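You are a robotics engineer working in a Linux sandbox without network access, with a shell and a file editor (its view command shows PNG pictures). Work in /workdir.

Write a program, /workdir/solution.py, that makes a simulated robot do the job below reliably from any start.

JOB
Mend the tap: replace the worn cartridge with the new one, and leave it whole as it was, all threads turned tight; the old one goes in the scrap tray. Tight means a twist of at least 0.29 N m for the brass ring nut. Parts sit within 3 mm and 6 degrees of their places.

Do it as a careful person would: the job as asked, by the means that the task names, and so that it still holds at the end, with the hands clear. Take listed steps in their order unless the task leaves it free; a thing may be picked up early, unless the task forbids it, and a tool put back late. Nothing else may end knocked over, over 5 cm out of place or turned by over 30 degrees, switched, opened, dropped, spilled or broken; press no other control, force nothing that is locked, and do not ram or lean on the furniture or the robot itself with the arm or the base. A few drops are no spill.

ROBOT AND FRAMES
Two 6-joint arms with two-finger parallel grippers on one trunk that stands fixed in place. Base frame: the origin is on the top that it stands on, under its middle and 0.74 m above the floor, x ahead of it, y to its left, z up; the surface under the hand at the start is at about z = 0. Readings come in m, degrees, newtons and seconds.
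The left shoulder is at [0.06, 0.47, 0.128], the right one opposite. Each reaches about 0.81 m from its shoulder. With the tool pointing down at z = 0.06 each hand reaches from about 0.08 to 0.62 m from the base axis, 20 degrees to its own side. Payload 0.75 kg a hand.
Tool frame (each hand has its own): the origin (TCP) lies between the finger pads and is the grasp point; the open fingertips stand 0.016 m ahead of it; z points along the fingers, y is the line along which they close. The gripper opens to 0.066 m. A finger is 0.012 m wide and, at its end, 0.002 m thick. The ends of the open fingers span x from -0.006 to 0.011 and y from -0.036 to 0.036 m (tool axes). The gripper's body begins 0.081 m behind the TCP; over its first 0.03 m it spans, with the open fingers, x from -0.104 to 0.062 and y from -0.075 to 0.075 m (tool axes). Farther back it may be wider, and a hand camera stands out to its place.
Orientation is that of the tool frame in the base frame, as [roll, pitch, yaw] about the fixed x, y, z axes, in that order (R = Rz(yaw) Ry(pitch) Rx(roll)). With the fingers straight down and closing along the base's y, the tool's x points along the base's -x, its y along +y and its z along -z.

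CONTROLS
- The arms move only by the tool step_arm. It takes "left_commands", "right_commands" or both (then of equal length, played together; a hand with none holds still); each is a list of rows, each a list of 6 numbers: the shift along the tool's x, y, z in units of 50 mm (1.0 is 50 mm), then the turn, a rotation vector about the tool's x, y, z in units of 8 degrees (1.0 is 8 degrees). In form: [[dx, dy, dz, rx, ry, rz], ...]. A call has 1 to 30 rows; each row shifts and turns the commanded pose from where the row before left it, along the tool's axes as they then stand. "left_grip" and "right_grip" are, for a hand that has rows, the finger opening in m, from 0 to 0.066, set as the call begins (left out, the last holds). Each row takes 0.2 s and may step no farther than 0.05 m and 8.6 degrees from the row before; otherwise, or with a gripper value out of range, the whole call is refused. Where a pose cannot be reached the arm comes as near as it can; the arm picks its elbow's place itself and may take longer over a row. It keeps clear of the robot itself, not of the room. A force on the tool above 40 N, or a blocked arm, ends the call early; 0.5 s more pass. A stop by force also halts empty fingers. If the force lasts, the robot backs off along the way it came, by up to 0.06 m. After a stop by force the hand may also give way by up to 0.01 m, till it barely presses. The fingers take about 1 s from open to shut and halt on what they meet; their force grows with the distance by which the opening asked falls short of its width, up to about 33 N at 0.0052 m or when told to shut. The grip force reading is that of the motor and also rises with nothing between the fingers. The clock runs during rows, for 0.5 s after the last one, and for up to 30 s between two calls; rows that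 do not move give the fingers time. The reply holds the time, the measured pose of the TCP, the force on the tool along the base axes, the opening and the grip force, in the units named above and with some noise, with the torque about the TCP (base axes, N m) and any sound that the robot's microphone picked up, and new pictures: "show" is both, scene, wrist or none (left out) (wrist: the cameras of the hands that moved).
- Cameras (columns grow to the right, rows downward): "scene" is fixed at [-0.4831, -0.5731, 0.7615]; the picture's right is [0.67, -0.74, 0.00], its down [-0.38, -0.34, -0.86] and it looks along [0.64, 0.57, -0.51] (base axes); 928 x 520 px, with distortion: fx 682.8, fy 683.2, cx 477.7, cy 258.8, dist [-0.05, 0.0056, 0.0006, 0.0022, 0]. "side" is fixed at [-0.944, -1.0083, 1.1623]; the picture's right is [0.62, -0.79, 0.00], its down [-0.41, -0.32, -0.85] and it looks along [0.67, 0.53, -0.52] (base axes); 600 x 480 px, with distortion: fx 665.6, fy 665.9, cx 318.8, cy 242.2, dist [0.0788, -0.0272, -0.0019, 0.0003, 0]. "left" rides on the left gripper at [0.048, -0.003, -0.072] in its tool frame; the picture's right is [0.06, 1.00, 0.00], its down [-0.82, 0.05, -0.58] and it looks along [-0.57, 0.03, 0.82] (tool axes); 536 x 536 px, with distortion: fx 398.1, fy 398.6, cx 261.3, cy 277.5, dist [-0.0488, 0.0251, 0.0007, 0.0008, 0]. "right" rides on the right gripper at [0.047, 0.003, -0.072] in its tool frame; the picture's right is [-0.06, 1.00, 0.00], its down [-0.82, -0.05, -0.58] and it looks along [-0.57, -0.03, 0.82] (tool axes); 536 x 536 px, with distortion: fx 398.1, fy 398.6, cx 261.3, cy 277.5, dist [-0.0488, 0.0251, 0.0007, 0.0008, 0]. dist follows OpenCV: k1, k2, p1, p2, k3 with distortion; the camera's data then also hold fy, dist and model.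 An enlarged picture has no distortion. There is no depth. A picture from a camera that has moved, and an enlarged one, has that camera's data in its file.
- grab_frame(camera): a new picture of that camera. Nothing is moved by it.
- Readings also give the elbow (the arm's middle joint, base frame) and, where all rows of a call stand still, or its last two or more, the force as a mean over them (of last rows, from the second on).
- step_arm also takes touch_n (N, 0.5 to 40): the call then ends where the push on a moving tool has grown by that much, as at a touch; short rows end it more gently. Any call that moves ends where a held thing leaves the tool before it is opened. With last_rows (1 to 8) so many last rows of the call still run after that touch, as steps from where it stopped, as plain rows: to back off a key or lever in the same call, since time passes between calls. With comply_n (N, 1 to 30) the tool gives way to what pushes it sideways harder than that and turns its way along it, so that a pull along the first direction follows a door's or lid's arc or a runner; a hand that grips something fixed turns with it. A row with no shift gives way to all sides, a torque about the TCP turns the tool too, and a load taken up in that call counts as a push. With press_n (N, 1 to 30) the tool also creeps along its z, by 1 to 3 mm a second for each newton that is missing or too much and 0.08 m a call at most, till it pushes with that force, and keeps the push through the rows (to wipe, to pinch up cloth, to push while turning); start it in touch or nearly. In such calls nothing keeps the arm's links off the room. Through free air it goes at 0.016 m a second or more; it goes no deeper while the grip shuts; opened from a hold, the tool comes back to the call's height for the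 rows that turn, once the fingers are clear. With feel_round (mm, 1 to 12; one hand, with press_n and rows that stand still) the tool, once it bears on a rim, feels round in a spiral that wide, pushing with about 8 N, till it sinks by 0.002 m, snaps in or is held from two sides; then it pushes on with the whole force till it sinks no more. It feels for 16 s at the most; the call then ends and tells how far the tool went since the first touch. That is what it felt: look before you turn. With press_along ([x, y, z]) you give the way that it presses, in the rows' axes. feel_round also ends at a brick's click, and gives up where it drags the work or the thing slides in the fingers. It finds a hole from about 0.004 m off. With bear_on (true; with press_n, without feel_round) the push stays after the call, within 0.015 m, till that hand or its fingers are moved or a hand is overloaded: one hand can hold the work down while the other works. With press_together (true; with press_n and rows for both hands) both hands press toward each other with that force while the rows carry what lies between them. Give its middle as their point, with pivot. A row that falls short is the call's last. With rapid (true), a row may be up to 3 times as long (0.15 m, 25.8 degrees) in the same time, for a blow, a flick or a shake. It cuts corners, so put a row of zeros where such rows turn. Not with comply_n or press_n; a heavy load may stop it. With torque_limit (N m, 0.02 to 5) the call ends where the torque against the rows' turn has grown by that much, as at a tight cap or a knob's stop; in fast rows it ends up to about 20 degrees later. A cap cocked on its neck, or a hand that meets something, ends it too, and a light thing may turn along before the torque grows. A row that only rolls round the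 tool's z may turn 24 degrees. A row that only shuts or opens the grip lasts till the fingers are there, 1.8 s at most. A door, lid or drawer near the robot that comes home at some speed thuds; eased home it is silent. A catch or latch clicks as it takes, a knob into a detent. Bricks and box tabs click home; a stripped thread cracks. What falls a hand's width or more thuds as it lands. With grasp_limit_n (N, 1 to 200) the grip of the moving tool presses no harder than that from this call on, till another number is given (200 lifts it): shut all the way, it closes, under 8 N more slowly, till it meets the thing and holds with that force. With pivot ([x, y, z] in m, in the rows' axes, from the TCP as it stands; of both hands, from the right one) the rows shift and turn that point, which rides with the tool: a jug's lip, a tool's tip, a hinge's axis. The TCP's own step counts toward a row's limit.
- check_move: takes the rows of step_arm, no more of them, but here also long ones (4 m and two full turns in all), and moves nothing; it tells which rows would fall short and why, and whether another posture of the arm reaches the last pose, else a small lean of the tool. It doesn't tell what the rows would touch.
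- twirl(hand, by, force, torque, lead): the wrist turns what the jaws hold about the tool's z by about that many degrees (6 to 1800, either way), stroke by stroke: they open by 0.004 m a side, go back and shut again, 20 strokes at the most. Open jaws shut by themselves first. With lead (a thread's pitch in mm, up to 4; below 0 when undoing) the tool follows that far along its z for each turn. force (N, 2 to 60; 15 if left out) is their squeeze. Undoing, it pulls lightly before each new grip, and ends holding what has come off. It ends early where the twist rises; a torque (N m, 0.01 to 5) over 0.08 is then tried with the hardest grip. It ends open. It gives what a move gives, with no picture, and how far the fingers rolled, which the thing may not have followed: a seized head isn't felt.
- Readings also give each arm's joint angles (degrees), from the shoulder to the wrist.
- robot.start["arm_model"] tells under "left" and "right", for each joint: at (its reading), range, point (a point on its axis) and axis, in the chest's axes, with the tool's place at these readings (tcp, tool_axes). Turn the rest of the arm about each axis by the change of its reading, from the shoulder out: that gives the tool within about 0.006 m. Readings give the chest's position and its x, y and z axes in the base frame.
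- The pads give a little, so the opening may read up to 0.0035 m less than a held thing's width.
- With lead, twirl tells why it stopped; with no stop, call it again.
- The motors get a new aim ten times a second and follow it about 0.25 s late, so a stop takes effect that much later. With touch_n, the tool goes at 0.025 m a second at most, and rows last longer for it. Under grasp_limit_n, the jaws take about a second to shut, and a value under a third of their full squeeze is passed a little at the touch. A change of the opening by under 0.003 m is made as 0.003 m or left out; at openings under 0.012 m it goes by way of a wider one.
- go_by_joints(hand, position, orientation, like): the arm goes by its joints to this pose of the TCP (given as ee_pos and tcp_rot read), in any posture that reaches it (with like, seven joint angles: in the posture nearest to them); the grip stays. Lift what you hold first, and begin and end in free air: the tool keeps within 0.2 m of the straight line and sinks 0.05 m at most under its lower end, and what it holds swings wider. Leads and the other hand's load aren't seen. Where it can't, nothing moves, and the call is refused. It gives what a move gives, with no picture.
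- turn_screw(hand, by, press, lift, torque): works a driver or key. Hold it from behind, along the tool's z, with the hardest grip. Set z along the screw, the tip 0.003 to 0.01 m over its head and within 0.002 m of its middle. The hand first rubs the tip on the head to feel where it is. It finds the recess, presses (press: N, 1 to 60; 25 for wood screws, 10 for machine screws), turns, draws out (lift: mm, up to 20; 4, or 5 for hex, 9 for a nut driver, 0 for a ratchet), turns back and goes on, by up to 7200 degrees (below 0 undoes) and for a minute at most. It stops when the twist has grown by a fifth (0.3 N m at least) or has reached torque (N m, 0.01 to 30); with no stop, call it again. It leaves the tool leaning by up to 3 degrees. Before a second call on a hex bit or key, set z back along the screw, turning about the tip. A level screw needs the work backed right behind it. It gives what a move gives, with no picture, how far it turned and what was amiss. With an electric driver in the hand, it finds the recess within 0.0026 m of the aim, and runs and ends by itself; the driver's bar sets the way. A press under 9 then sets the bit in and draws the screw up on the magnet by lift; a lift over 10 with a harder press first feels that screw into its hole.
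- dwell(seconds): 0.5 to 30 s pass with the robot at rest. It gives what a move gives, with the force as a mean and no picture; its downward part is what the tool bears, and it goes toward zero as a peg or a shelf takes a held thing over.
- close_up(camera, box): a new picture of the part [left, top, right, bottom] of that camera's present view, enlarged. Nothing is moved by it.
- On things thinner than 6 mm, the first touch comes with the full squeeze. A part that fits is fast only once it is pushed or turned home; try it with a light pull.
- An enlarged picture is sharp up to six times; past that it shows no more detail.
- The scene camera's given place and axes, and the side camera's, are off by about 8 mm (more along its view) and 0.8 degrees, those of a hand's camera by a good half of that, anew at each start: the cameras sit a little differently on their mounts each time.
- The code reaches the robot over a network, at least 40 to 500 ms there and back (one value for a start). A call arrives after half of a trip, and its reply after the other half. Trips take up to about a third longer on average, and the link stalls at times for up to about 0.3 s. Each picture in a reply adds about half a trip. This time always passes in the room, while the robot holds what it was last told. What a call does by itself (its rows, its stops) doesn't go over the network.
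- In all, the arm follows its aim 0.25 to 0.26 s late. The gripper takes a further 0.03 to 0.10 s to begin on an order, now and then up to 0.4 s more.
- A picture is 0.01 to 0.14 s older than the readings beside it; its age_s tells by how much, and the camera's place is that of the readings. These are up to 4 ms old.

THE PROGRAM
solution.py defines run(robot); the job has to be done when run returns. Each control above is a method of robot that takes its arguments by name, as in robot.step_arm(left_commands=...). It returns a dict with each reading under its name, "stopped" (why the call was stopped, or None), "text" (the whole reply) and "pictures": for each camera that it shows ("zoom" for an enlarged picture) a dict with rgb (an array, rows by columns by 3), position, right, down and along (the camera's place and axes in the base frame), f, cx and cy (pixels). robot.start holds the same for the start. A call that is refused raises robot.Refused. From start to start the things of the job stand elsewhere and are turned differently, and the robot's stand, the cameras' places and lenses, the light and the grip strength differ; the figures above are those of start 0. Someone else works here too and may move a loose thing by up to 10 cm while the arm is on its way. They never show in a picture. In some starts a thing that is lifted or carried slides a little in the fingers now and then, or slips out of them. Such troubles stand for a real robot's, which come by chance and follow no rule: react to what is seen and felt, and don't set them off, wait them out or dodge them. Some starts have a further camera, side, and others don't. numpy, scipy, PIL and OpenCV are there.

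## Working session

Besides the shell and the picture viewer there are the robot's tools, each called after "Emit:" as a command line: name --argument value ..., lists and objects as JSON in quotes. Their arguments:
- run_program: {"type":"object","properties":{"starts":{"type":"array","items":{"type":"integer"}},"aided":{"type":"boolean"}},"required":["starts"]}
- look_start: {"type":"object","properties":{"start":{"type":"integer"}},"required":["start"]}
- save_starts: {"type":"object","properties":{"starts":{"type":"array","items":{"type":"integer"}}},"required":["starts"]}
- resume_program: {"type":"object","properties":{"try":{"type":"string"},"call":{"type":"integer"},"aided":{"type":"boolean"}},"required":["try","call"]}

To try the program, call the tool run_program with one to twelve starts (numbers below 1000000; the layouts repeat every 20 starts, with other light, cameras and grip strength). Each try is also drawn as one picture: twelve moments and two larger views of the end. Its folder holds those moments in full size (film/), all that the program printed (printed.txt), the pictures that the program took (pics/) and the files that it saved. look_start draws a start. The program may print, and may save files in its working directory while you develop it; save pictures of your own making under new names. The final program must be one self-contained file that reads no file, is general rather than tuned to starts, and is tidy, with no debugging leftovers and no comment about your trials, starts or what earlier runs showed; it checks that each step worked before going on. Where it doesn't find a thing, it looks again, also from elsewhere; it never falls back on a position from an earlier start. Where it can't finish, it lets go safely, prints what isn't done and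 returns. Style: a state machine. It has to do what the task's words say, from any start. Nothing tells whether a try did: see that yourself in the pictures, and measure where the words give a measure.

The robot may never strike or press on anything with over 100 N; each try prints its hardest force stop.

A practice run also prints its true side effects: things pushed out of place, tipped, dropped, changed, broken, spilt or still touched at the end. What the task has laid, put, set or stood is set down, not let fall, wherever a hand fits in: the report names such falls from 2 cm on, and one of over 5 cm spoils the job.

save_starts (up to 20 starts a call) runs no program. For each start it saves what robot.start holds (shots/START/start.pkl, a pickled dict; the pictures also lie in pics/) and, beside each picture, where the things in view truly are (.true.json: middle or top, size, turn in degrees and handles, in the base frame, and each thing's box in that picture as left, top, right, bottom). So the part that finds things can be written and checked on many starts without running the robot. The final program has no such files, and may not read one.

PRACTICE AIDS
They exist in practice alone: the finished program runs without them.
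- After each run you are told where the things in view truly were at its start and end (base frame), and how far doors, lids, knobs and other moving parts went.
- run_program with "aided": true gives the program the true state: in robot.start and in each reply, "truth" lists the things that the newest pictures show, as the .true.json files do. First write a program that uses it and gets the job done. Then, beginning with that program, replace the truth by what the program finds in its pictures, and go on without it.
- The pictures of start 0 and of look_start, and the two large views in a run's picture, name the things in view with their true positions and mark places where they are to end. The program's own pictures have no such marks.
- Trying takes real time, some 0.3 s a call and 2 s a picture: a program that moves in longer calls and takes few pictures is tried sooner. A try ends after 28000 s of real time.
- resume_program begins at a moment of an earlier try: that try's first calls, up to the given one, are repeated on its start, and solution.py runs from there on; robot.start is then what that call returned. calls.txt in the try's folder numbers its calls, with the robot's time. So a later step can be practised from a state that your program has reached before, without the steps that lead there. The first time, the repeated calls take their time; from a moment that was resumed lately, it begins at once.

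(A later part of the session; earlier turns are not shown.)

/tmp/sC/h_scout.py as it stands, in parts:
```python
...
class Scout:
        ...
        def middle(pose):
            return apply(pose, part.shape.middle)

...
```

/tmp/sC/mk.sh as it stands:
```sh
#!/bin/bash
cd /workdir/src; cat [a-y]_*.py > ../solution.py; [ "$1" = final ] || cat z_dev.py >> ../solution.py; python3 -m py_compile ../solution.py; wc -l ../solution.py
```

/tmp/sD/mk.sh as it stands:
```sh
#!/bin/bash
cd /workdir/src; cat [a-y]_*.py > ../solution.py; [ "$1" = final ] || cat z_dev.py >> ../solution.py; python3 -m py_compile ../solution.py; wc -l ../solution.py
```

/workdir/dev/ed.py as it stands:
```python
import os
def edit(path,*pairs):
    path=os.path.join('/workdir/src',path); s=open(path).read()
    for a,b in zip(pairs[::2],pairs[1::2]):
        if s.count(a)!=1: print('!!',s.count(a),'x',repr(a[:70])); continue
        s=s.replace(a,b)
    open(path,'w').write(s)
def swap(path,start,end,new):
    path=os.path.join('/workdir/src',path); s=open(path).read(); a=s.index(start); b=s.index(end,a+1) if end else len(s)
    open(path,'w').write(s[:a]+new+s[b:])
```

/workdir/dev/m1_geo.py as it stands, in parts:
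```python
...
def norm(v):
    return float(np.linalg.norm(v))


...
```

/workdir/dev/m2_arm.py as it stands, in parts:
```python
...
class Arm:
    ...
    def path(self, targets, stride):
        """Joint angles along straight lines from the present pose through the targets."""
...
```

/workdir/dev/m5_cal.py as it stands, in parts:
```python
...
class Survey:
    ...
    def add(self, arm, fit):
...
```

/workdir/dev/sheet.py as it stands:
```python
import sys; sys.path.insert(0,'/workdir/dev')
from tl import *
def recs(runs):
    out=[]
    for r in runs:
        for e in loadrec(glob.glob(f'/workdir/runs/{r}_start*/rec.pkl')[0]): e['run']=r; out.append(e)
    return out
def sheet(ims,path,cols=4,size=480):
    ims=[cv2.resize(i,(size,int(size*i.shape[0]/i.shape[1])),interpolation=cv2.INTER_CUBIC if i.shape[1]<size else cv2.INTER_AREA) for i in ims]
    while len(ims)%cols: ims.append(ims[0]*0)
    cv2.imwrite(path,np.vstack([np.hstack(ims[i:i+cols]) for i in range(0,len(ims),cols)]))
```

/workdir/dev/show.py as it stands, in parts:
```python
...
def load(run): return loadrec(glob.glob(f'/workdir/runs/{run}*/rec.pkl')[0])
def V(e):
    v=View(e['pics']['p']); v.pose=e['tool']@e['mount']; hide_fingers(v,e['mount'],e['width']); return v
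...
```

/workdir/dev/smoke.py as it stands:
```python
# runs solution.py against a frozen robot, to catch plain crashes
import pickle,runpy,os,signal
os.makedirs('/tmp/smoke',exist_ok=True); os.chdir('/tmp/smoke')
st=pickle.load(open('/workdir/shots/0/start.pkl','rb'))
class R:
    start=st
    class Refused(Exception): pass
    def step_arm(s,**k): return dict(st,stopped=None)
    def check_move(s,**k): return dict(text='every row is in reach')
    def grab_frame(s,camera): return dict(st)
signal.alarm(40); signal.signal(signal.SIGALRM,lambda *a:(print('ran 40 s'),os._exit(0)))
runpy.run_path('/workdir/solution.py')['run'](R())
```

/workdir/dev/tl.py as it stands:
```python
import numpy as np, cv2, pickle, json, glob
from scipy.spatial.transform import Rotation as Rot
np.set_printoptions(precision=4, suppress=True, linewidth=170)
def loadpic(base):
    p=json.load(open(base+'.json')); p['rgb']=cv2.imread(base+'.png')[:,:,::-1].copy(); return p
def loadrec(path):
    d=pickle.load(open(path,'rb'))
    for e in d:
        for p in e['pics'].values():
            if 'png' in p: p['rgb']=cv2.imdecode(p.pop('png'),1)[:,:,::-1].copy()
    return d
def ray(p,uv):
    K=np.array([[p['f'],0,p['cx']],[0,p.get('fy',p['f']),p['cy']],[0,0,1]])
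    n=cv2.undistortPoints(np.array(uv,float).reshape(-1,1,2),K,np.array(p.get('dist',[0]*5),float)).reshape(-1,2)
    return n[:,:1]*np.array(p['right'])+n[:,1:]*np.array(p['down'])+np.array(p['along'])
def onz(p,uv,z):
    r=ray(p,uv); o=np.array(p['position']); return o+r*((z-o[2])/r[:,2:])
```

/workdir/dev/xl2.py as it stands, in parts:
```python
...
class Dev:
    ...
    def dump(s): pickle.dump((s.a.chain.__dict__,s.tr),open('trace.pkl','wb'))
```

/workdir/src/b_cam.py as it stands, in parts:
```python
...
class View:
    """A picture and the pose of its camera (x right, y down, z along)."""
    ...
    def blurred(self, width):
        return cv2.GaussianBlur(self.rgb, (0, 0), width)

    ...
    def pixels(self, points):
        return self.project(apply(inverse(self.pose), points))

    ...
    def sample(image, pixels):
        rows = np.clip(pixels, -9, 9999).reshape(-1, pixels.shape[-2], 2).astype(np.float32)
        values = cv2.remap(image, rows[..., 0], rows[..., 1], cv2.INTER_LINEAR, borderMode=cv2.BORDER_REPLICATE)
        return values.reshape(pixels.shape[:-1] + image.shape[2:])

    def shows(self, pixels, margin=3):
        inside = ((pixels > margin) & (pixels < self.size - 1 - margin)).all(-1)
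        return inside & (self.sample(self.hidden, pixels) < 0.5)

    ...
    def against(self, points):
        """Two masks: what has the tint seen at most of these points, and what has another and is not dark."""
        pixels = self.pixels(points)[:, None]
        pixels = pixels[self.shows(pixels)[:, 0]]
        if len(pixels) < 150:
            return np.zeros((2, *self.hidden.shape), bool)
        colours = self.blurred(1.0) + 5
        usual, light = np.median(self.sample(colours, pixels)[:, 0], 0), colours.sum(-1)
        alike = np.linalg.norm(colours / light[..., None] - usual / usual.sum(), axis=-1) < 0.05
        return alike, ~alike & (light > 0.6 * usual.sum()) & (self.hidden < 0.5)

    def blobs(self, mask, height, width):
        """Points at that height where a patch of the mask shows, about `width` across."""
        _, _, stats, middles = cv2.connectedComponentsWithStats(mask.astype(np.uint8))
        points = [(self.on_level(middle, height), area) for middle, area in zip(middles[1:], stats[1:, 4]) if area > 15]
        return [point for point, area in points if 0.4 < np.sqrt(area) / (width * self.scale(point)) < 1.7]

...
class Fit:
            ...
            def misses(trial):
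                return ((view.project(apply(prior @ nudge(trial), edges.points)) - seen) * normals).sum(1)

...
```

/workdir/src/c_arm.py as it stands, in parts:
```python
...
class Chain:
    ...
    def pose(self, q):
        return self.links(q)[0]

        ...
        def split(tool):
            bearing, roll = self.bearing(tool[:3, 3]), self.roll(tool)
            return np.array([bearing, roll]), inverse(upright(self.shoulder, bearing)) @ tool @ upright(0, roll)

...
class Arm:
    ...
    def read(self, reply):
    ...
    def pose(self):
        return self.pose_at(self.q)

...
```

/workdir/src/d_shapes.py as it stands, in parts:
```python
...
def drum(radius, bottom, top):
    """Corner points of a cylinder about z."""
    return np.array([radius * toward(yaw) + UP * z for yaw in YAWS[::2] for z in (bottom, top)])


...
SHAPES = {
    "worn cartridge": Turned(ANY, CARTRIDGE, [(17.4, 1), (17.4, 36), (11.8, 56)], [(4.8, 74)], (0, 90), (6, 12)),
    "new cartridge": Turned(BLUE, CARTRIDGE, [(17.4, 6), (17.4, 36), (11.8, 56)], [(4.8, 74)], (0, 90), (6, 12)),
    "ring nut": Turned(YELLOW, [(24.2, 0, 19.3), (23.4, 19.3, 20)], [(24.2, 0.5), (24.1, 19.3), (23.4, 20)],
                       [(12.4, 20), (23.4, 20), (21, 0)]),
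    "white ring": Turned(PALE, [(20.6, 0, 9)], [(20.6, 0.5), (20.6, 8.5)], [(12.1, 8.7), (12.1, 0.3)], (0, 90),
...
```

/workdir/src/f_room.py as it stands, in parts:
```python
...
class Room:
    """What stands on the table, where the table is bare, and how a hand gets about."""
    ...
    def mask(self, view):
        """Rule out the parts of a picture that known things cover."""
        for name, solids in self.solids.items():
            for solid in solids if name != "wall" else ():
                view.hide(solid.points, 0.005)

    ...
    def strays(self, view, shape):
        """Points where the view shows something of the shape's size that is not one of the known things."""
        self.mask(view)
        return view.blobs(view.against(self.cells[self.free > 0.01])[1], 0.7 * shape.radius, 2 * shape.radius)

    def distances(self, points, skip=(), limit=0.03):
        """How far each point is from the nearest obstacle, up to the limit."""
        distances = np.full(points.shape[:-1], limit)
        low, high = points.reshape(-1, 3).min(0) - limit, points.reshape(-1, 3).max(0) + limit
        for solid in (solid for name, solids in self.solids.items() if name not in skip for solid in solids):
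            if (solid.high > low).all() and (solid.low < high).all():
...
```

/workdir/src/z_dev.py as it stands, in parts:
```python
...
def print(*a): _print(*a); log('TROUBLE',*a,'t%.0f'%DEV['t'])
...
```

```bash
cd /workdir; python3 dev/verdict.py 51; grep -E "^==|TROUBLE|MADE OUT|WAY|PLACE" runs/051_start65/log.txt | cut -c1-190 | sed -n 1,150p
```

```text
051_start222 z 4 82 103 123 100 140 160 | twist 0.58-0.04(10) | inspect 0.77 0.63 0.82 0.64 0.53 | put n1 r1 w1 d1 l1 b1 | Fmax 30 home 1
051_start227 z 4 82 103 123 100 140 160 | twist 0.54-0.01(4) | inspect 0.72 0.51 0.87 0.59 0.86 | put n1 r1 w1 d1 l3! b1 | Fmax 31 home 2
051_start316 z 4 82 103 123 100 140 160 | twist 0.54-0.01(5) | inspect 0.73 0.67 0.86 0.89 0.85 | put n1 r1 w1 d1 l1! b1 | Fmax 31 home 2
051_start336 z 4 82 103 123 100 140 160 | twist 0.60-0.02(6) | inspect 0.77 0.66 0.88 0.73 0.53 | put n1 r1 w1 d1 l1 b1 | Fmax 34 home 1
051_start65 z 4 82 103 123 100 140 160 | twist 0.51-0.02(8) | inspect 0.79 0.60 0.88 0.75 0.86 | put n1 n1 r1 w1 d1 l1! b1 | Fmax 30 home 2
051_start66 z 4 82 103 123 100 140 160 | twist 0.52-0.02(10) | inspect 0.74 0.64 0.83 0.76 0.58 | put n1 r1 w1 d1 l1! b1 | Fmax 29 home 2
051_start75 z 4 82 103 123 100 140 160 | twist 0.56-0.02(15) | inspect 0.81 0.64 0.84 0.83 0.85 | put n1 r1 w1 d1 l1! b1 | Fmax 37 home 2
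== look_round  t0 cpu1
== find_tap  t35 cpu2
== calibrate  t39 cpu3
== take_stock  t127 cpu15
  MADE OUT [29, 30, 31] 46 0.86 [137.2 123.1  36. ] tilt 0 cpu 2 [([0.134, 0.126, 0.038], 0)]
== take_off button t168 cpu24
== lay_down button t189 cpu25
  PLACE left [ 49.9 210.5  25.8] lean 0 (x+0.00 y-0.00) tilt 0 cpu25
== take_off lever t213 cpu26
== lay_down lever t236 cpu26
  PLACE left [241.8 338.1  23.6] lean 0 (x-0.00 y-0.00) tilt 0 cpu26
== take_off dome t261 cpu27
== lay_down dome t284 cpu27
  PLACE left [209.6  20.9  32.1] lean 0 (x-0.01 y-0.00) tilt 0 cpu28
== take_off white ring t310 cpu28
== lay_down white ring t329 cpu28
  PLACE left [410.  150.2  17.1] lean 1 (x+0.02 y+0.00) tilt 0 cpu29
== unscrew ring nut t358 cpu29
== lay_down ring nut t489 cpu30
  PLACE left [100.3 271.   19.7] lean 0 (x-0.00 y+0.00) tilt 0 cpu30
TROUBLE lay_down: the left arm was stopped: stopped in row 28 (left hand): the held thing left the tool; the commanded pose is now the measured one t496
== recover ring nut t496 cpu30
== find ring nut t503 cpu30
  MADE OUT [48, 49] 47 0.75 [ 91.6 293.2  10. ] tilt 0 cpu 1 [([0.089, 0.3, 0.01], 0)]
== take_off worn cartridge t517 cpu32
== lay_down worn cartridge t542 cpu32
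  PLACE left [129.5  40.7  56.5] lean 1 (x+0.02 y+0.00) tilt 0 cpu33
== pick_up worn cartridge t567 cpu33
  WAY right grip 0 lean 0 (x-0.00 y-0.00) from tilt 0 cpu33
== lay_down worn cartridge t600 cpu34
TROUBLE lay_down: the right arm was stopped: stopped in row 4 (right hand): the held thing left the tool; the commanded pose is now the measured one t603
== recover worn cartridge t603 cpu34
== find worn cartridge t610 cpu34
  MADE OUT [67, 68] 46 0.30 [ 150.8 -546.8   22. ] tilt 90 cpu 1 [([0.168, 0.033, 0.036], 51)]
  MADE OUT [69, 70] 46 0.27 [ 204.8 -630.1    3.5] tilt 90 cpu 1 [([0.168, 0.033, 0.036], 51)]
  MADE OUT [74, 75, 76] 118 0.50 [270.8 151.  115.5] tilt 15 cpu 4 [([0.168, 0.033, 0.036], 51)]
  MADE OUT [77, 78, 79] 46 0.39 [ 304.4 -121.5   26.5] tilt 90 cpu 3 [([0.168, 0.033, 0.036], 51)]
  MADE OUT [80, 81, 82] 46 0.47 [273.5 144.7 106.5] tilt 0 cpu 2 [([0.168, 0.033, 0.036], 51)]
  MADE OUT [83, 84, 85] 46 0.30 [269.2 131.5  46.5] tilt 0 cpu 2 [([0.168, 0.033, 0.036], 51)]
  MADE OUT [86, 87, 88] 46 0.37 [254.3 190.3  15.5] tilt 90 cpu 2 [([0.168, 0.033, 0.036], 51)]
  MADE OUT [89, 90, 91] 46 0.33 [290.   96.3  17.5] tilt 90 cpu 2 [([0.168, 0.033, 0.036], 51)]
  MADE OUT [92, 93, 94] 46 0.38 [293.2 192.3  14. ] tilt 90 cpu 2 [([0.168, 0.033, 0.036], 51)]
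  MADE OUT [95, 96] 355 0.37 [ 145.6 -552.9   43. ] tilt 160 cpu 8 [([0.168, 0.033, 0.036], 51)]
  MADE OUT [97, 98] 355 0.27 [ 143.2 -580.9   50. ] tilt 163 cpu 8 [([0.168, 0.033, 0.036], 51)]
  MADE OUT [99, 100] 46 0.33 [ 147.4 -545.8   12.5] tilt 95 cpu 2 [([0.168, 0.033, 0.036], 51)]
  MADE OUT [101, 102] 46 0.30 [ 203.7 -630.5    4. ] tilt 82 cpu 2 [([0.168, 0.033, 0.036], 51)]
  MADE OUT [110, 111] 46 0.36 [ 164.1 -533.4    5. ] tilt 90 cpu 1 [([0.168, 0.033, 0.036], 51)]
  MADE OUT [112, 113, 114] 46 0.35 [ 381.3 -635.6    0.5] tilt 90 cpu 2 [([0.168, 0.033, 0.036], 51)]
  MADE OUT [127, 128, 129] 46 0.32 [ 457.5 -635.1    0.5] tilt 90 cpu 2 [([0.168, 0.033, 0.036], 51)]
  MADE OUT [136, 137] 46 0.42 [ -52.7 -545.3   14.5] tilt 90 cpu 1 [([0.168, 0.033, 0.036], 51)]
  MADE OUT [142, 143, 144] 46 0.33 [ 570.4 -616.3    0.5] tilt 90 cpu 2 [([0.168, 0.033, 0.036], 51)]
== pick_up worn cartridge t1243 cpu97
  WAY left grip 130 lean 3 (x+0.05 y-0.00) from tilt 15 cpu98
TROUBLE pick_up: the fingers do not have the worn cartridge t1305
== recover worn cartridge t1305 cpu98
== find worn cartridge t1311 cpu98
  MADE OUT [147, 148, 149] 118 0.51 [274.  148.  116.5] tilt 10 cpu 3 [([0.168, 0.033, 0.036], 51)]
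  MADE OUT [164, 165, 166] 46 0.36 [300.9 -69.9  26. ] tilt 90 cpu 2 [([0.168, 0.033, 0.036], 51)]
  MADE OUT [167, 168, 169] 46 0.39 [272.2 145.3 108. ] tilt 0 cpu 2 [([0.168, 0.033, 0.036], 51)]
  MADE OUT [170, 171, 172] 46 0.36 [253.2  95.1  15.5] tilt 90 cpu 2 [([0.168, 0.033, 0.036], 51)]
  MADE OUT [173, 174, 175] 46 0.40 [254.3 190.6  16. ] tilt 90 cpu 2 [([0.168, 0.033, 0.036], 51)]
  MADE OUT [176, 177, 178] 46 0.30 [290.5 138.4  74. ] tilt 0 cpu 2 [([0.168, 0.033, 0.036], 51)]
  MADE OUT [179, 180, 181] 46 0.42 [291.2 190.8  18.5] tilt 90 cpu 2 [([0.168, 0.033, 0.036], 51)]
  MADE OUT [189, 190] 46 0.40 [ 165.3 -533.4    9. ] tilt 90 cpu 1 [([0.168, 0.033, 0.036], 51)]
  MADE OUT [191, 192] 46 0.21 [ 121.6 -632.3    0.5] tilt 90 cpu 1 [([0.168, 0.033, 0.036], 51)]
  MADE OUT [193, 194, 195] 46 0.33 [ 382.6 -634.8    0.5] tilt 90 cpu 2 [([0.168, 0.033, 0.036], 51)]
  MADE OUT [208, 209, 210] 46 0.32 [ 462.3 -635.5    0.5] tilt 90 cpu 2 [([0.168, 0.033, 0.036], 51)]
  MADE OUT [217, 218] 46 0.33 [ -53.2 -538.9    4. ] tilt 90 cpu 1 [([0.168, 0.033, 0.036], 51)]
  MADE OUT [223, 224, 225] 46 0.32 [ 572.2 -638.     0.5] tilt 90 cpu 2 [([0.168, 0.033, 0.036], 51)]
  NO WAY
== pick_up worn cartridge t1870 cpu138
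  NO WAY
  NO WAY
== pick_up new cartridge t1870 cpu139
  WAY left grip 0 lean 0 (x-0.00 y+0.00) from tilt 0 cpu139
== put_on new cartridge t1908 cpu140
== lay_down new cartridge t1914 cpu140
  PLACE left [160.  221.5  58.7] lean 10 (x+0.18 y+0.00) tilt 0 cpu140
  NO WAY
== pick_up new cartridge t1943 cpu141
  WAY left grip 0 lean 0 (x+0.00 y-0.00) from tilt 0 cpu141
== put_on new cartridge t1969 cpu142
== press_home new cartridge t2018 cpu143
== inspect new cartridge t2058 cpu143
  NO WAY
== pick_up ring nut t2058 cpu143
  WAY left grip 0 lean 0 (x-0.00 y+0.00) from tilt 0 cpu143
== put_on ring nut t2085 cpu144
== screw_on ring nut t2144 cpu145
== tighten ring nut t2288 cpu145
TROUBLE The ring nut is tight at 0.49 N m. t2323
  NO WAY
== pick_up white ring t2323 cpu146
  WAY left grip 0 lean 0 (x-0.00 y+0.00) from tilt 0 cpu146
== put_on white ring t2343 cpu147
== inspect white ring t2381 cpu147
  NO WAY
== pick_up dome t2381 cpu148
  WAY left grip 0 lean 0 (x-0.00 y+0.00) from tilt 0 cpu148
== put_on dome t2413 cpu148
== inspect dome t2478 cpu149
  NO WAY
== pick_up lever t2478 cpu150
  WAY left grip 0 lean 0 (x-0.00 y+0.00) from tilt 0 cpu150
== put_on lever t2500 cpu151
== press_home lever t2547 cpu151
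== inspect lever t2585 cpu151
== review lever t2585 cpu152
  NO WAY
== pick_up button t2590 cpu153
  WAY left grip 0 lean 0 (x-0.00 y+0.00) from tilt 0 cpu153
== put_on button t2615 cpu153
== inspect button t2647 cpu154
== review button t2647 cpu154
  NO WAY
== pick_up worn cartridge t2652 cpu155
  NO WAY
TROUBLE pick_up: the hands cannot get at the worn cartridge t2652
== recover worn cartridge t2652 cpu155
== find worn cartridge t2652 cpu155
  MADE OUT [263, 264, 265] 46 0.50 [290.7 194.9  18. ] tilt 90 cpu 2 [([0.151, 0.053, 0.018], 90)]
  MADE OUT [276, 277, 278] 46 0.86 [153.9  48.7  17. ] tilt 90 cpu 2 [([0.151, 0.053, 0.018], 90)]
== pick_up worn cartridge t2739 cpu161
  WAY right grip 162 lean 32 (x+0.49 y+0.21) from tilt 90 cpu163
== lay_down worn cartridge t2768 cpu164
  PLACE right [ 346.1 -101.3   58.5] lean 60 (x-0.87 y+0.00) tilt 0 cpu165
== finish  t2820 cpu166
TROUBLE The tap is mended and the worn cartridge is in the scrap tray. t2826
```

```bash
cd /workdir; awk '/^== lay_down worn cartridge t600/,/MADE OUT \[67/' runs/051_start65/log.txt | cut -c1-170 | head -60; awk '/^== find worn cartridge t2652/,/^== pick_up/' runs/051_start65/log.txt | grep -E "strays|MADE" | cut -c1-170; cat dev/show.py | head -50
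```

```text
== lay_down worn cartridge t600 cpu34
    ! t603 stopped in row 4 (right hand): the held thing left the tool; the commanded pose is now the measured one ['stopped in row 4 (right hand): the held thing left th
    FORGET [-0.   5.1  2.6  0.  -8.6 -0. ] [82.4 29.9 62.1  0.1 87.4 10.6]
TROUBLE lay_down: the right arm was stopped: stopped in row 4 (right hand): the held thing left the tool; the commanded pose is now the measured one t603
== recover worn cartridge t603 cpu34
    grip 0 -> 0.0 24.3
    grip 22 -> 22.1 0.1
== find worn cartridge t610 cpu34
    travel right [-146.3 -157.7  236.1] tilt[ 0.1 -0.5] hd82 t613
    strays#56 [array([-135.8,  700.3])]
    travel right [  30.1 -610.9  331.7] tilt[ 0.4 -0.3] hd1 t619
    travel left [ 26.3 327.3 329.8] tilt[-0.1 -0.1] hd1 t622
    travel left [ -7.9 207.4 328. ] tilt[-0.2  0.3] hd-29 t625
    travel left [-94.9 113.9 327.6] tilt[-0.4  0.5] hd-60 t628
    travel left [-213.2   85.5  331.2] tilt[ 0.1 -0.4] hd-90 t631
    travel left [ 26.8 325.1 326.3] tilt[-0.5 -0.1] hd0 t636
    travel right [  32.6 -613.6  330.6] tilt[ 0.2 -0.3] hd0 t637
    travel right [   0.2 -493.8  331. ] tilt[-0.4 -0. ] hd31 t640
    travel right [ -87.4 -406.9  328.8] tilt[-0.1 -0.1] hd60 t643
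    travel right [-208.4 -376.1  329.7] tilt[-0.3 -0.2] hd91 t646
    travel right [  32.  -614.   331.2] tilt[ 0.4 -0.5] hd0 t651
    strays#64 [array([-114.1,  342.4])]
    strays#63 []
    strays#62 []
    strays#61 [array([ 261.1, -612.7]), array([ 467. , -615.2])]
    strays#60 [array([-121.2, -347.7]), array([ -79. , -700.5])]
    strays#59 []
    strays#58 []
    strays#57 []
    travel left [-356.7  222.   241.1] tilt[ 0.1 -0.2] hd-143 t657
    strays#65 []
    travel left [ 28.7 328.4 328. ] tilt[-0.2 -0.1] hd0 t664
    travel right [ -36.8 -732.2  240.8] tilt[ 0.5 -0.3] hd-34 t667
    strays#66 [array([ 165.1, -623.4]), array([ 183.2, -582.9])]
    travel right [-123.1 -759.   164.9] tilt[-0.2  0.3] hd38 t672
    travel right [ -57.2 -685.1  165.9] tilt[ 0.5 -0.3] hd-122 t678
  MADE OUT [67, 68] 46 0.30 [ 150.8 -546.8   22. ] tilt 90 cpu 1 [([0.168, 0.033, 0.036], 51)]
  MADE OUT [263, 264, 265] 46 0.50 [290.7 194.9  18. ] tilt 90 cpu 2 [([0.151, 0.053, 0.018], 90)]
    strays#266 [array([ 445.4, -581.5])]
    strays#274 [array([185.6,  50.9]), array([-113.1,  343.5]), array([-222.2,  578.2])]
    strays#273 [array([181.4,  53.4])]
    strays#272 []
    strays#271 [array([ 464.9, -612.8])]
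    strays#270 [array([-119.3, -351.2]), array([ -77.2, -689.4]), array([-230.1, -725.8])]
    strays#269 []
    strays#268 []
    strays#267 []
    strays#275 [array([181.3,  44.9]), array([ 727.3, -419.2])]
  MADE OUT [276, 277, 278] 46 0.86 [153.9  48.7  17. ] tilt 90 cpu 2 [([0.151, 0.053, 0.018], 90)]
# show.py RUN n1 n2 ... [-z] : hand pictures of a run with the fits drawn
import sys,glob,pickle
sys.path.insert(0,'/workdir/dev')
from tl import loadrec
from sheet import sheet
for f in ('a_geo','b_cam','c_arm','d_shapes'): exec(open(f'/workdir/src/{f}.py').read())
def load(run): return loadrec(glob.glob(f'/workdir/runs/{run}*/rec.pkl')[0])
def V(e):
    v=View(e['pics']['p']); v.pose=e['tool']@e['mount']; hide_fingers(v,e['mount'],e['width']); return v
def draw(e,outline=None,pose=None,k=2):
    v=V(e); im=cv2.resize(v.rgb[:,:,::-1].astype(np.uint8),None,fx=k,fy=k,interpolation=cv2.INTER_CUBIC)
    for P,s in ([(pose,0)] if pose is not None else e.get('fits',[])[-1:]):
        o=outline or (SHAPES[e['part']].seen_in(P,P) if e['part'] else tap_outline)
        E=o(apply(inverse(P),v.pose[:3,3]))
        for p in v.pixels(apply(P,E.points)): cv2.circle(im,tuple(np.round((p+0.5)*k-0.5).astype(int)),2,(0,255,0),-1)
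    cv2.putText(im,'%d %s %s %s'%(e['n'],e['state'],e['part'],['%.2f'%s for _,s in e.get('fits',[])]),(5,30),0,1,(0,255,255),2)
    return im
if __name__=='__main__':
    ims=[]; a=sys.argv[1:]; size=480; cols=4
    if a[0].startswith('-'): cols=int(a.pop(0)[1:]); size=min(1072,1920//cols)
    for x in a:
        if '_' in x or len(x)==3 and x[0]=='0' or x.endswith(':'): R=load(x.rstrip(':'))
        else: ims.append(draw(R[int(x)-1]))
    sheet(ims,'/tmp/a.png',cols=min(cols,len(ims)),size=size)
```

```bash
cd /workdir; python3 dev/show.py -3 051_start65 56 60 59 64 63 55
```

```text
(no output)
```

View /tmp/a.png

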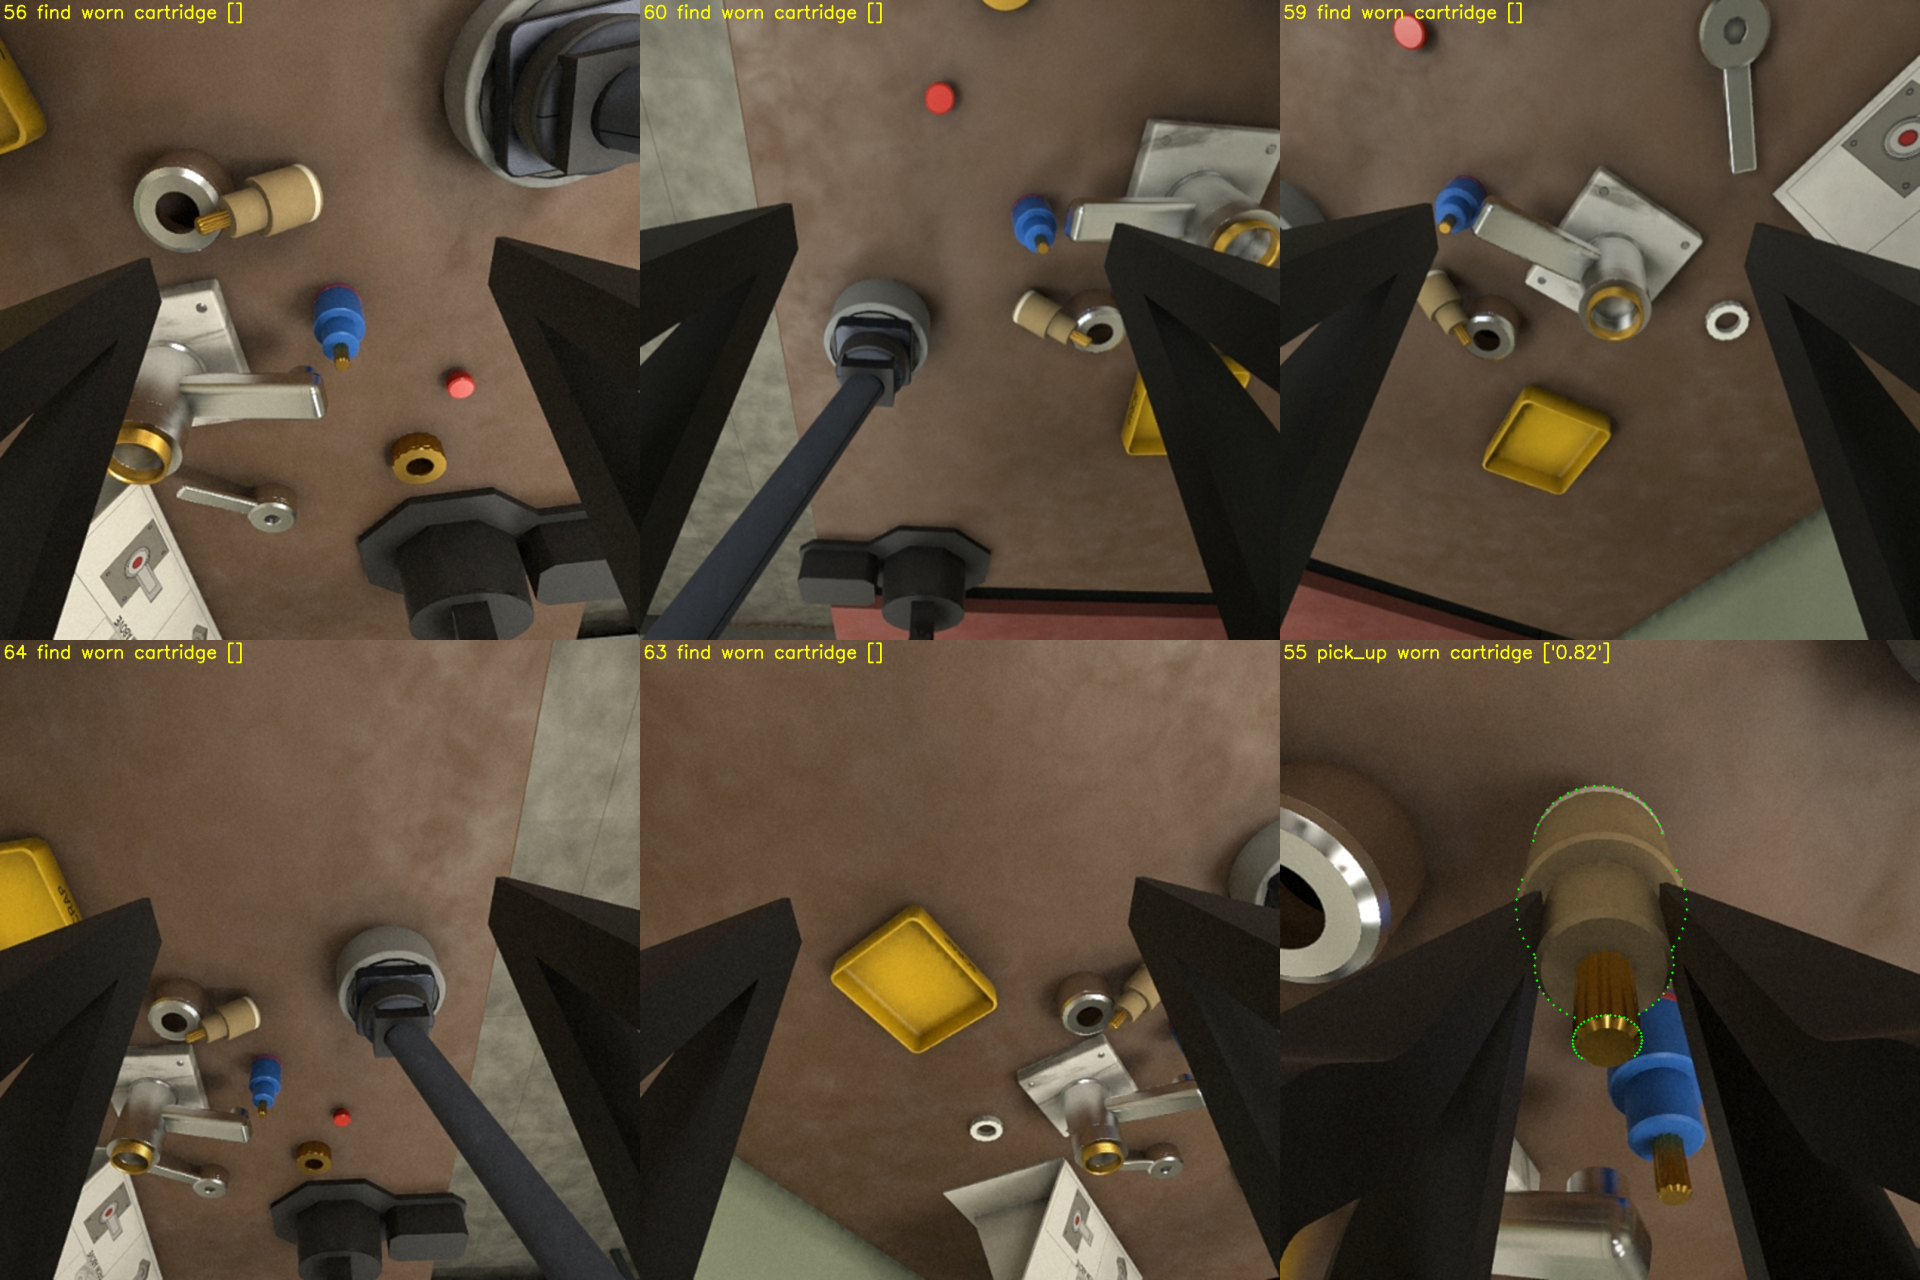

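```bash
cd /workdir; cat dev/tl.py | head -20; ls runs/*/rec.pkl | wc -l; ls runs/*/room.pkl | wc -l; ls runs/*/room.pkl | head -3; grep -n "against(" src/*.py; python3 - <<'EOF'
import sys; sys.path.insert(0,'/workdir/dev')
from show import *
R=load('051_start65'); e=R[55]
print({k:type(v).__name__ for k,v in e.items()}); print(e['truth'][:3])
EOF
```

```text
import numpy as np, cv2, pickle, json, glob
from scipy.spatial.transform import Rotation as Rot
np.set_printoptions(precision=4, suppress=True, linewidth=170)
def loadpic(base):
    p=json.load(open(base+'.json')); p['rgb']=cv2.imread(base+'.png')[:,:,::-1].copy(); return p
def loadrec(path):
    d=pickle.load(open(path,'rb'))
    for e in d:
        for p in e['pics'].values():
            if 'png' in p: p['rgb']=cv2.imdecode(p.pop('png'),1)[:,:,::-1].copy()
    return d
def ray(p,uv):
    K=np.array([[p['f'],0,p['cx']],[0,p.get('fy',p['f']),p['cy']],[0,0,1]])
    n=cv2.undistortPoints(np.array(uv,float).reshape(-1,1,2),K,np.array(p.get('dist',[0]*5),float)).reshape(-1,2)
    return n[:,:1]*np.array(p['right'])+n[:,1:]*np.array(p['down'])+np.array(p['along'])
def onz(p,uv,z):
    r=ray(p,uv); o=np.array(p['position']); return o+r*((z-o[2])/r[:,2:])
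177
164
runs/015_start0/room.pkl
runs/016_start0/room.pkl
runs/017_start0/room.pkl
src/b_cam.py:79:    def against(self, points):
src/f_room.py:101:            pixels, (alike, other) = view.pixels(self.cells)[:, None], view.against(near)
src/f_room.py:115:        return view.blobs(view.against(self.cells[self.free > 0.01])[1], 0.7 * shape.radius, 2 * shape.radius)
{'n': 'int', 't': 'float', 'state': 'str', 'part': 'str', 'hand': 'str', 'pics': 'dict', 'tool': 'ndarray', 'mount': 'ndarray', 'width': 'float', 'tap': 'ndarray', 'truth': 'list', 'grip': 'NoneType', 'taken': 'ndarray', 'pose': 'ndarray', 'q': 'ndarray'}
[{'name': 'new cartridge', 'centre': [0.134, 0.126, 0.038], 'size': [0.035, 0.035, 0.075], 'yaw': -129.0, 'tilt': 0, 'foot_top_z': [0.0, 0.075]}, {'name': 'brass ring nut', 'centre': [0.089, 0.3, 0.01], 'size': [0.049, 0.049, 0.02], 'yaw': 117.0, 'tilt': 0, 'foot_top_z': [0.0, 0.02]}, {'name': 'chrome dome', 'centre': [0.212, 0.025, 0.02], 'size': [0.055, 0.055, 0.039], 'yaw': -105.0, 'tilt': 0, 'foot_top_z': [0.0, 0.039]}]
```

```bash
cd /workdir; cat > dev/tstray.py <<'EOF'
# tstray.py [make] : recall and false spots of Room.strays on recorded high views
import sys,os; sys.path.insert(0,'/workdir/dev')
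from show import *
exec(open('/workdir/src/f_room.py').read())
from collections import defaultdict
NM={'worn cartridge':'worn cartridge','new cartridge':'new cartridge','brass ring nut':'ring nut','white':'white ring','chrome dome':'dome','tap lever':'lever','red index button':'button'}
def nm(t): return next((v for k,v in NM.items() if k in t['name']),None)
if 'make' in sys.argv:
    out=[]; seen=set()
    for d in sorted(glob.glob('/workdir/runs/0[2-9]*_start*'))[::-1]:
        st=d.split('start')[-1]
        if not os.path.exists(d+'/room.pkl'): continue
        R=pickle.load(open(d+'/rec.pkl','rb')); room=pickle.load(open(d+'/room.pkl','rb'))
        E=[e for e in R if e['truth'] and e['state'] in('find','lay_down') and e['tool'][2,3]>0.21 and (e['grip'] is None) and any(nm(t) and 'centre' in t and t['centre'][2]<0.06 for t in e['truth'])]
        E=E[:8] if st not in seen else [e for e in E if e['state']=='find'][:4]
        seen.add(st)
        if E: out.append((d.split('/')[-1],room,E))
    pickle.dump(out,open('/tmp/stray.pkl','wb')); print(len(out),sum(len(o[2]) for o in out)); sys.exit()
def cases():
    for run,rm,E in pickle.load(open('/tmp/stray.pkl','rb')):
        for e in E:
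            p=e['pics']['p']; p['rgb']=cv2.imdecode(p['png'],1)[:,:,::-1].copy()
            yield run,rm,e
            del p['rgb']
def room_for(rm,e,skip):
    room=Room.__new__(Room); room.cells,room.free=rm['cells'],rm['free']
    class S: 
        def __init__(s,p): s.points=p
    room.solids={n:[S(p) for p in ps] for n,ps in rm['solids'].items() if n in('robot','tap','tray','leaflet')}
    for t in e['truth']:
        if nm(t) and 'centre' in t and t is not skip:
            r=SHAPES[nm(t)].radius*(2.4 if nm(t)=='lever' else 1.6 if t['tilt']>20 and 'cart' in t['name'] else 1)
            room.solids[nm(t)]=[S(np.r_[t['centre'][:2],0]+drum(r,*t['foot_top_z']))]
    return room
def evaluate(against=None,verbose=False):
    if against: View.against=against
    hit=defaultdict(list); false=[]; misses=[]
    for run,rm,e in cases():
        for t in e['truth']:
            if not nm(t) or 'centre' not in t or t['centre'][2]>0.06: continue
            v=V(e); room=room_for(rm,e,t); room.mask(v); c=np.array(t['centre']); sh=SHAPES[nm(t)]
            px=v.pixels(c+drum(sh.radius*0.8,0,0)[::2])[:,None]
            if not v.shows(px).all() or norm(v.pose[:3,3]-c)>0.55: continue
            spots=room.strays(v,sh); d=[norm((s-c)[:2]) for s in spots]
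            ok=min(d,default=1)<max(0.018,0.45*sh.height)+norm(sh.middle[:2])+0.008
            hit[nm(t)].append(ok)
            if not ok: misses.append((run,e['n'],nm(t)))
            false.append(sum(x>0.06 and 0.11<min(norm(s[:2]-[0.06,0.47]),norm(s[:2]-[0.06,-0.47]))<0.7 and s[0]<0.7 for s,x in zip(spots,d)))
    print({k:'%d/%d'%(sum(x),len(x)) for k,x in hit.items()},'false per view %.2f'%np.mean(false))
    return misses
if __name__=='__main__':
    m=evaluate(); print(Counter((r,n) for r,_,n in m))
EOF
python3 dev/tstray.py make; time python3 dev/tstray.py
```

```text
120 234
{'new cartridge': '61/61', 'ring nut': '19/19', 'dome': '30/30', 'lever': '54/54', 'button': '53/53', 'white ring': '27/28', 'worn cartridge': '3/6'} false per view 0.43
Counter({('032_start47', 'worn cartridge'): 3, ('028_start17', 'white ring'): 1})
real	0m9.611s
user	0m9.616s
sys	0m0.256s
```

```bash
cd /workdir; python3 - <<'EOF'
import re
s=open('dev/tstray.py').read()
s=s.replace("        seen.add(st)\n","        seen.add(st)\n        E+=[e for e in R if e['truth'] and e['part']=='worn cartridge' and e['state'] in('pick_up','find') and e['grip'] is None and not any(e is x for x in E) and any('worn' in t['name'] and 'centre' in t and t['centre'][2]<0.06 and e['tool'][2,3]>0.11 for t in e['truth'])][:3]\n")
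s=s.replace("not v.shows(px).all()","v.shows(px).mean()<0.6")
open('dev/tstray.py','w').write(s)
EOF
python3 dev/tstray.py make; cat > /tmp/t1.py <<'EOF'
import sys; sys.path.insert(0,'/workdir/dev')
import tstray as T
from tstray import *
m=evaluate(); print([(r[4:],n) for r,n,k in m if 'worn' in k])
for ratio,floor,size in ((1.3,0.9,121),(1.4,0.9,121),(1.25,1.0,121),(1.35,1.0,121),(1.3,0.9,161)):
    def strays(self,view,shape):
        self.mask(view); pts=self.cells[self.free>0.01]
        other=view.against(pts)[1]
        light=view.blurred(1.0).sum(-1)+15
        px=view.pixels(pts)[:,None]; px=px[view.shows(px)[:,0]]
        out=view.blobs(other,0.7*shape.radius,2*shape.radius)
        if len(px)<150: return out
        usual=np.median(view.sample(light,px))
        around=cv2.morphologyEx(light,cv2.MORPH_OPEN,np.ones((size,size),np.uint8))
        m=(light>ratio*np.maximum(around,floor*usual))&(view.hidden<0.5)
        return out+[p for p in view.blobs(m,0.7*shape.radius,2*shape.radius) if all(norm(p-o)>0.02 for o in out)]
    T.Room.strays=strays
    print(ratio,floor,size); m=evaluate(); print([(r[4:],n) for r,n,k in m if 'worn' in k])
EOF
time python3 /tmp/t1.py
```

```text
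144 387Traceback (most recent call last):
  File "/tmp/t1.py", line 4, in <module>
    m=evaluate(); print([(r[4:],n) for r,n,k in m if 'worn' in k])
  File "/workdir/dev/tstray.py", line 42, in evaluate
    v=V(e); room=room_for(rm,e,t); room.mask(v); c=np.array(t['centre']); sh=SHAPES[nm(t)]
                                   ~~~~~~~~~^^^
  File "<string>", line 90, in mask
  File "<string>", line 61, in hide
  File "<string>", line 62, in apply
ValueError: matmul: Input operand 1 has a mismatch in its core dimension 0, with gufunc signature (n?,k),(k,m?)->(n?,m?) (size 3 is different from 4)

real	0m18.708s
user	0m18.725s
sys	0m0.412s
```

```bash
cd /workdir; sed -i "s/room.solids={n:\[S(p) for p in ps\] for n,ps/room.solids={n:[S(p) for p in ps if np.shape(p)[-1]==3] for n,ps/" dev/tstray.py; time python3 /tmp/t1.py 2>&1 | cut -c1-900
```

```text
{'new cartridge': '97/97', 'dome': '86/86', 'lever': '110/110', 'button': '103/107', 'worn cartridge': '137/156', 'ring nut': '44/46', 'white ring': '72/76'} false per view 0.50
[('start65', 56), ('start65', 59), ('start65', 63), ('start65', 64), ('start227', 69), ('start350', 51), ('start90', 52), ('start336', 93), ('start336', 57), ('start230', 51), ('start70', 51), ('start47', 50), ('start47', 53), ('start47', 54), ('start47', 59), ('start30', 51), ('start36', 54), ('start10', 59), ('start11', 52)]
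1.3 0.9 121
{'new cartridge': '97/97', 'dome': '86/86', 'lever': '110/110', 'button': '103/107', 'worn cartridge': '153/156', 'ring nut': '45/46', 'white ring': '72/76'} false per view 1.76
[('start336', 57), ('start36', 54), ('start11', 52)]
1.4 0.9 121
{'new cartridge': '97/97', 'dome': '86/86', 'lever': '110/110', 'button': '103/107', 'worn cartridge': '153/156', 'ring nut': '45/46', 'white ring': '72/76'} false per view 1.12
[('start336', 57), ('start36', 54), ('start11', 52)]
1.25 1.0 121
{'new cartridge': '97/97', 'dome': '86/86', 'lever': '110/110', 'button': '103/107', 'worn cartridge': '153/156', 'ring nut': '45/46', 'white ring': '72/76'} false per view 1.36
[('start336', 57), ('start36', 54), ('start11', 52)]
1.35 1.0 121
{'new cartridge': '97/97', 'dome': '86/86', 'lever': '110/110', 'button': '103/107', 'worn cartridge': '151/156', 'ring nut': '45/46', 'white ring': '72/76'} false per view 0.85
[('start336', 93), ('start336', 57), ('start36', 54), ('start10', 59), ('start11', 52)]
1.3 0.9 161
{'new cartridge': '97/97', 'dome': '86/86', 'lever': '110/110', 'button': '103/107', 'worn cartridge': '153/156', 'ring nut': '45/46', 'white ring': '72/76'} false per view 2.07
[('start336', 57), ('start36', 54), ('start11', 52)]
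real	2m31.124s
user	2m32.031s
sys	0m2.555s
```

```bash
cd /workdir; PYTHONPATH=/workdir/dev python3 - <<'EOF'
from ed import *
edit('b_cam.py',
'''        """Two masks: what has the tint seen at most of these points, and what has another and is not dark."""
''','''        """Masks of what has the tint seen at most of these points, of what has another, and of much lighter spots."""
''',
'''np.zeros((2, *self.hidden.shape), bool)''','''np.zeros((3, *self.hidden.shape), bool)''',
'''        return alike, ~alike & (light > 0.6 * usual.sum()) & (self.hidden < 0.5)
''','''        around = np.maximum(cv2.morphologyEx(light, cv2.MORPH_OPEN, np.ones((121, 121), np.uint8)), 0.9 * usual.sum())
        shown = self.hidden < 0.5
        return alike, shown & ~alike & (light > 0.6 * usual.sum()), shown & (light > 1.4 * around)
''')
edit('f_room.py',
'''(alike, other) = view''','''(alike, other, _) = view''',
'''        """Points where the view shows something of the shape's size that is not one of the known things."""
        self.mask(view)
        return view.blobs(view.against(self.cells[self.free > 0.01])[1], 0.7 * shape.radius, 2 * shape.radius)
''','''        """Points where the view shows something of the shape's size that is not one of the known things.

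        The worn cartridge may have the table's own tint, so it is also told by being lighter.
        """
        self.mask(view)
        _, other, lighter = view.against(self.cells[self.free > 0.01])
        mask = other | lighter if shape is SHAPES["worn cartridge"] else other
        return view.blobs(mask, 0.7 * shape.radius, 2 * shape.radius)
''')
EOF
cat > /tmp/t1.py <<'EOF'
import sys; sys.path.insert(0,'/workdir/dev')
from tstray import *
m=evaluate(); print([(r,n,k) for r,n,k in m])
EOF
python3 /tmp/t1.py; awk 'length>120' src/[a-y]_*.py; grep -n "against(" dev/*.py | head
```

```text
{'new cartridge': '97/97', 'dome': '86/86', 'lever': '110/110', 'button': '103/107', 'worn cartridge': '153/156', 'ring nut': '44/46', 'white ring': '72/76'} false per view 0.59
[('043_start336', 57, 'worn cartridge'), ('031_start40', 53, 'white ring'), ('030_start29', 52, 'white ring'), ('029_start36', 54, 'worn cartridge'), ('028_start17', 60, 'white ring'), ('028_start17', 54, 'ring nut'), ('026_start11', 52, 'worn cartridge'), ('023_start9', 49, 'button'), ('023_start12', 49, 'button'), ('023_start11', 49, 'white ring'), ('023_start11', 49, 'button'), ('021_start6', 48, 'button'), ('020_start2', 46, 'ring nut')]
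```

```bash
cd /workdir; sed -n 60,200p src/a_geo.py; cat src/e_survey.py; src/mk.sh; python3 dev/smoke.py; src/mk.sh final; python3 -m pyflakes solution.py 2>&1 | head; grep -n -i -E "start [0-9]|trial|debug|TODO|earlier run|truth|open\(" solution.py | head
```

```text
def apply(pose, points):
    return np.asarray(points) @ pose[:3, :3].T + pose[:3, 3]


def nudge(step):
    """The pose of a shift step[:3] and a rotation vector step[3:]."""
    return frame(step[:3], turn(step[3:]))


def step_of(pose):
    return np.r_[pose[:3, 3], turn_of(pose[:3, :3])]


def raised(pose, height):
    return frame(UP * height) @ pose


def backed(tool, distance):
    return tool @ frame(-UP * distance)


def at_height(pose, height):
    return raised(pose, height - pose[2, 3])


def upright(position, yaw=0.0):
    return frame(position, turn(UP * yaw))


def yaw_of(pose):
    return np.arctan2(pose[1, 0], pose[0, 0])


def apart(one, other):
    """The level distance between two poses."""
    return norm(one[:2, 3] - other[:2, 3])


def hand_down(position, heading, lean=0.0):
    """Tool pose with the camera looking toward `heading`, the fingers leaning that way by `lean`."""
    return frame(position, turn(UP * heading) @ turn([0, np.pi - lean, 0]))


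def heading_of(tool):
    return np.arctan2(-tool[0, 1], tool[1, 1])


def toward(heading):
    return np.array([np.cos(heading), np.sin(heading), 0.0])


def lean_of(pose):
    return np.arccos(min(1.0, abs(pose[2, 2])))


def tilt_of(pose):
    return np.arccos(np.clip(pose[2, 2], -1, 1))


def between(start, end, share):
    swing = turn_of(end[:3, :3] @ start[:3, :3].T)
    return frame(start[:3, 3] + share * (end[:3, 3] - start[:3, 3]), turn(swing * share) @ start[:3, :3])


def rigid(matrix):
    left, _, right = np.linalg.svd(matrix)
    return left @ right


def jacobian(function, point, steps):
    base = function(point)
    return np.array([(function(point + step) - base) / norm(step) for step in np.diag(steps)]).T


def grid(*ranges):
    return np.stack(np.meshgrid(*ranges, indexing="ij"), -1).reshape(-1, len(ranges))


def span(reach, stride):
    """Evenly spaced values from -reach to reach, with 0 among them."""
    count = int(np.ceil(reach / stride - 1e-6))
    return np.linspace(-reach, reach, 2 * count + 1)


def nudges(x=(0,), y=(0,), z=(0,), roll=(0,), pitch=(0,), yaw=(0,)):
    """The poses of all combinations of the given shifts and turns."""
    steps = grid(x, y, z, roll, pitch, yaw).astype(float)
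    poses = np.tile(np.eye(4), (len(steps), 1, 1))
    poses[:, :3, 3], poses[:, :3, :3] = steps[:, :3], turn(steps[:, 3:])
    return poses


def spread_of(shift, angle):
    """The covariance of a nudge."""
    return np.diag(np.r_[np.broadcast_to(shift, 3), np.broadcast_to(angle, 3)] ** 2)


# ---------------------------------------------------------------- calibration on the tap

def carry_over(pose):
    """The matrix that turns a nudge of frame A into the nudge of a frame that sits at `pose` in A."""
    back = inverse(pose)
    axes, cross = back[:3, :3], np.cross(np.eye(3), back[:3, 3])
    return np.block([[axes, cross @ axes], [np.zeros((3, 3)), axes]])


class Survey:
    """Joint errors, camera mounts and the tap's place, solved together from all sights of the tap."""

    SLACK = spread_of(0.0003, 0.08 * DEG)
    MOUNT_SPREAD = np.r_[[0.0003] * 3, [0.25 * DEG] * 3]
    SIZE = len(ARM_SPREAD) + 6

    def __init__(self, arms, tap):
        self.arms, self.sights = list(arms), []
        self.prior = np.r_[np.zeros(self.SIZE * len(self.arms)), tap[:2, 3], yaw_of(tap)]
        self.scale = np.r_[np.tile(np.r_[ARM_SPREAD, self.MOUNT_SPREAD], len(self.arms)), 0.03, 0.03, 10 * DEG]
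        self.values = self.prior.copy()
        self.spread = np.diag(self.scale ** 2)

    @property
    def tap(self):
        return self.tap_for(self.values)

    @staticmethod
    def tap_for(values):
        return upright([values[-3], values[-2], 0], values[-1])

    def share(self, arm, values):
        first = self.SIZE * self.arms.index(arm)
        return values[first:first + self.SIZE]

    def mount_for(self, arm, values):
        return raised(nudge(self.share(arm, values)[-6:]), TIP) @ raised(arm.found_mount, -TIP)

    def seen_from(self, arm, q, weight, values):
        tool = arm.chain.pose(q + Arm.bend(self.share(arm, values), weight))
        return inverse(tool @ self.mount_for(arm, values)) @ self.tap_for(values)

    def slack(self, arm, seen):
        over = carry_over(arm.mount @ seen)
        return over @ self.SLACK @ over.T

    def doubt(self, arm):
        """The covariance of where the arm's camera should see the tap now."""
        weight = arm.chain.weight(arm.q)
        seen = self.seen_from(arm, arm.q, weight, self.values)
        rates = jacobian(lambda v: step_of(inverse(seen) @ self.seen_from(arm, arm.q, weight, v)),
                         self.values, self.scale * 1e-3)
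        return rates @ self.spread @ rates.T + self.slack(arm, seen)

    def add(self, arm, view, fit):
        seen = inverse(view.pose) @ fit.pose
        doubt = np.linalg.inv(fit.knowledge + np.linalg.inv(spread_of(0.1, 1.0))) + self.slack(arm, seen)
        self.sights.append((arm, arm.q, arm.chain.weight(arm.q), inverse(seen),
                            np.linalg.cholesky(np.linalg.inv(doubt)).T))

        def misses(values):
            return np.concatenate([(values - self.prior) / self.scale] + [
                whiten @ step_of(back @ self.seen_from(who, q, weight, values))
                for who, q, weight, back, whiten in self.sights])

        solution = least_squares(misses, self.values, x_scale=self.scale, loss="soft_l1", f_scale=2.0, max_nfev=8)
        self.values = solution.x
        self.spread = np.linalg.inv(solution.jac.T @ solution.jac)
        for each in self.arms:
            if each.found_mount is not None:
                each.errors, each.mount = self.share(each, self.values)[:-6], self.mount_for(each, self.values)


2573 ../solution.py
2460 ../solution.py
python3.13: No module named pyflakes
424:            def misses(trial):
425:                return ((view.project(apply(prior @ nudge(trial), edges.points)) - seen) * normals).sum(1)
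```

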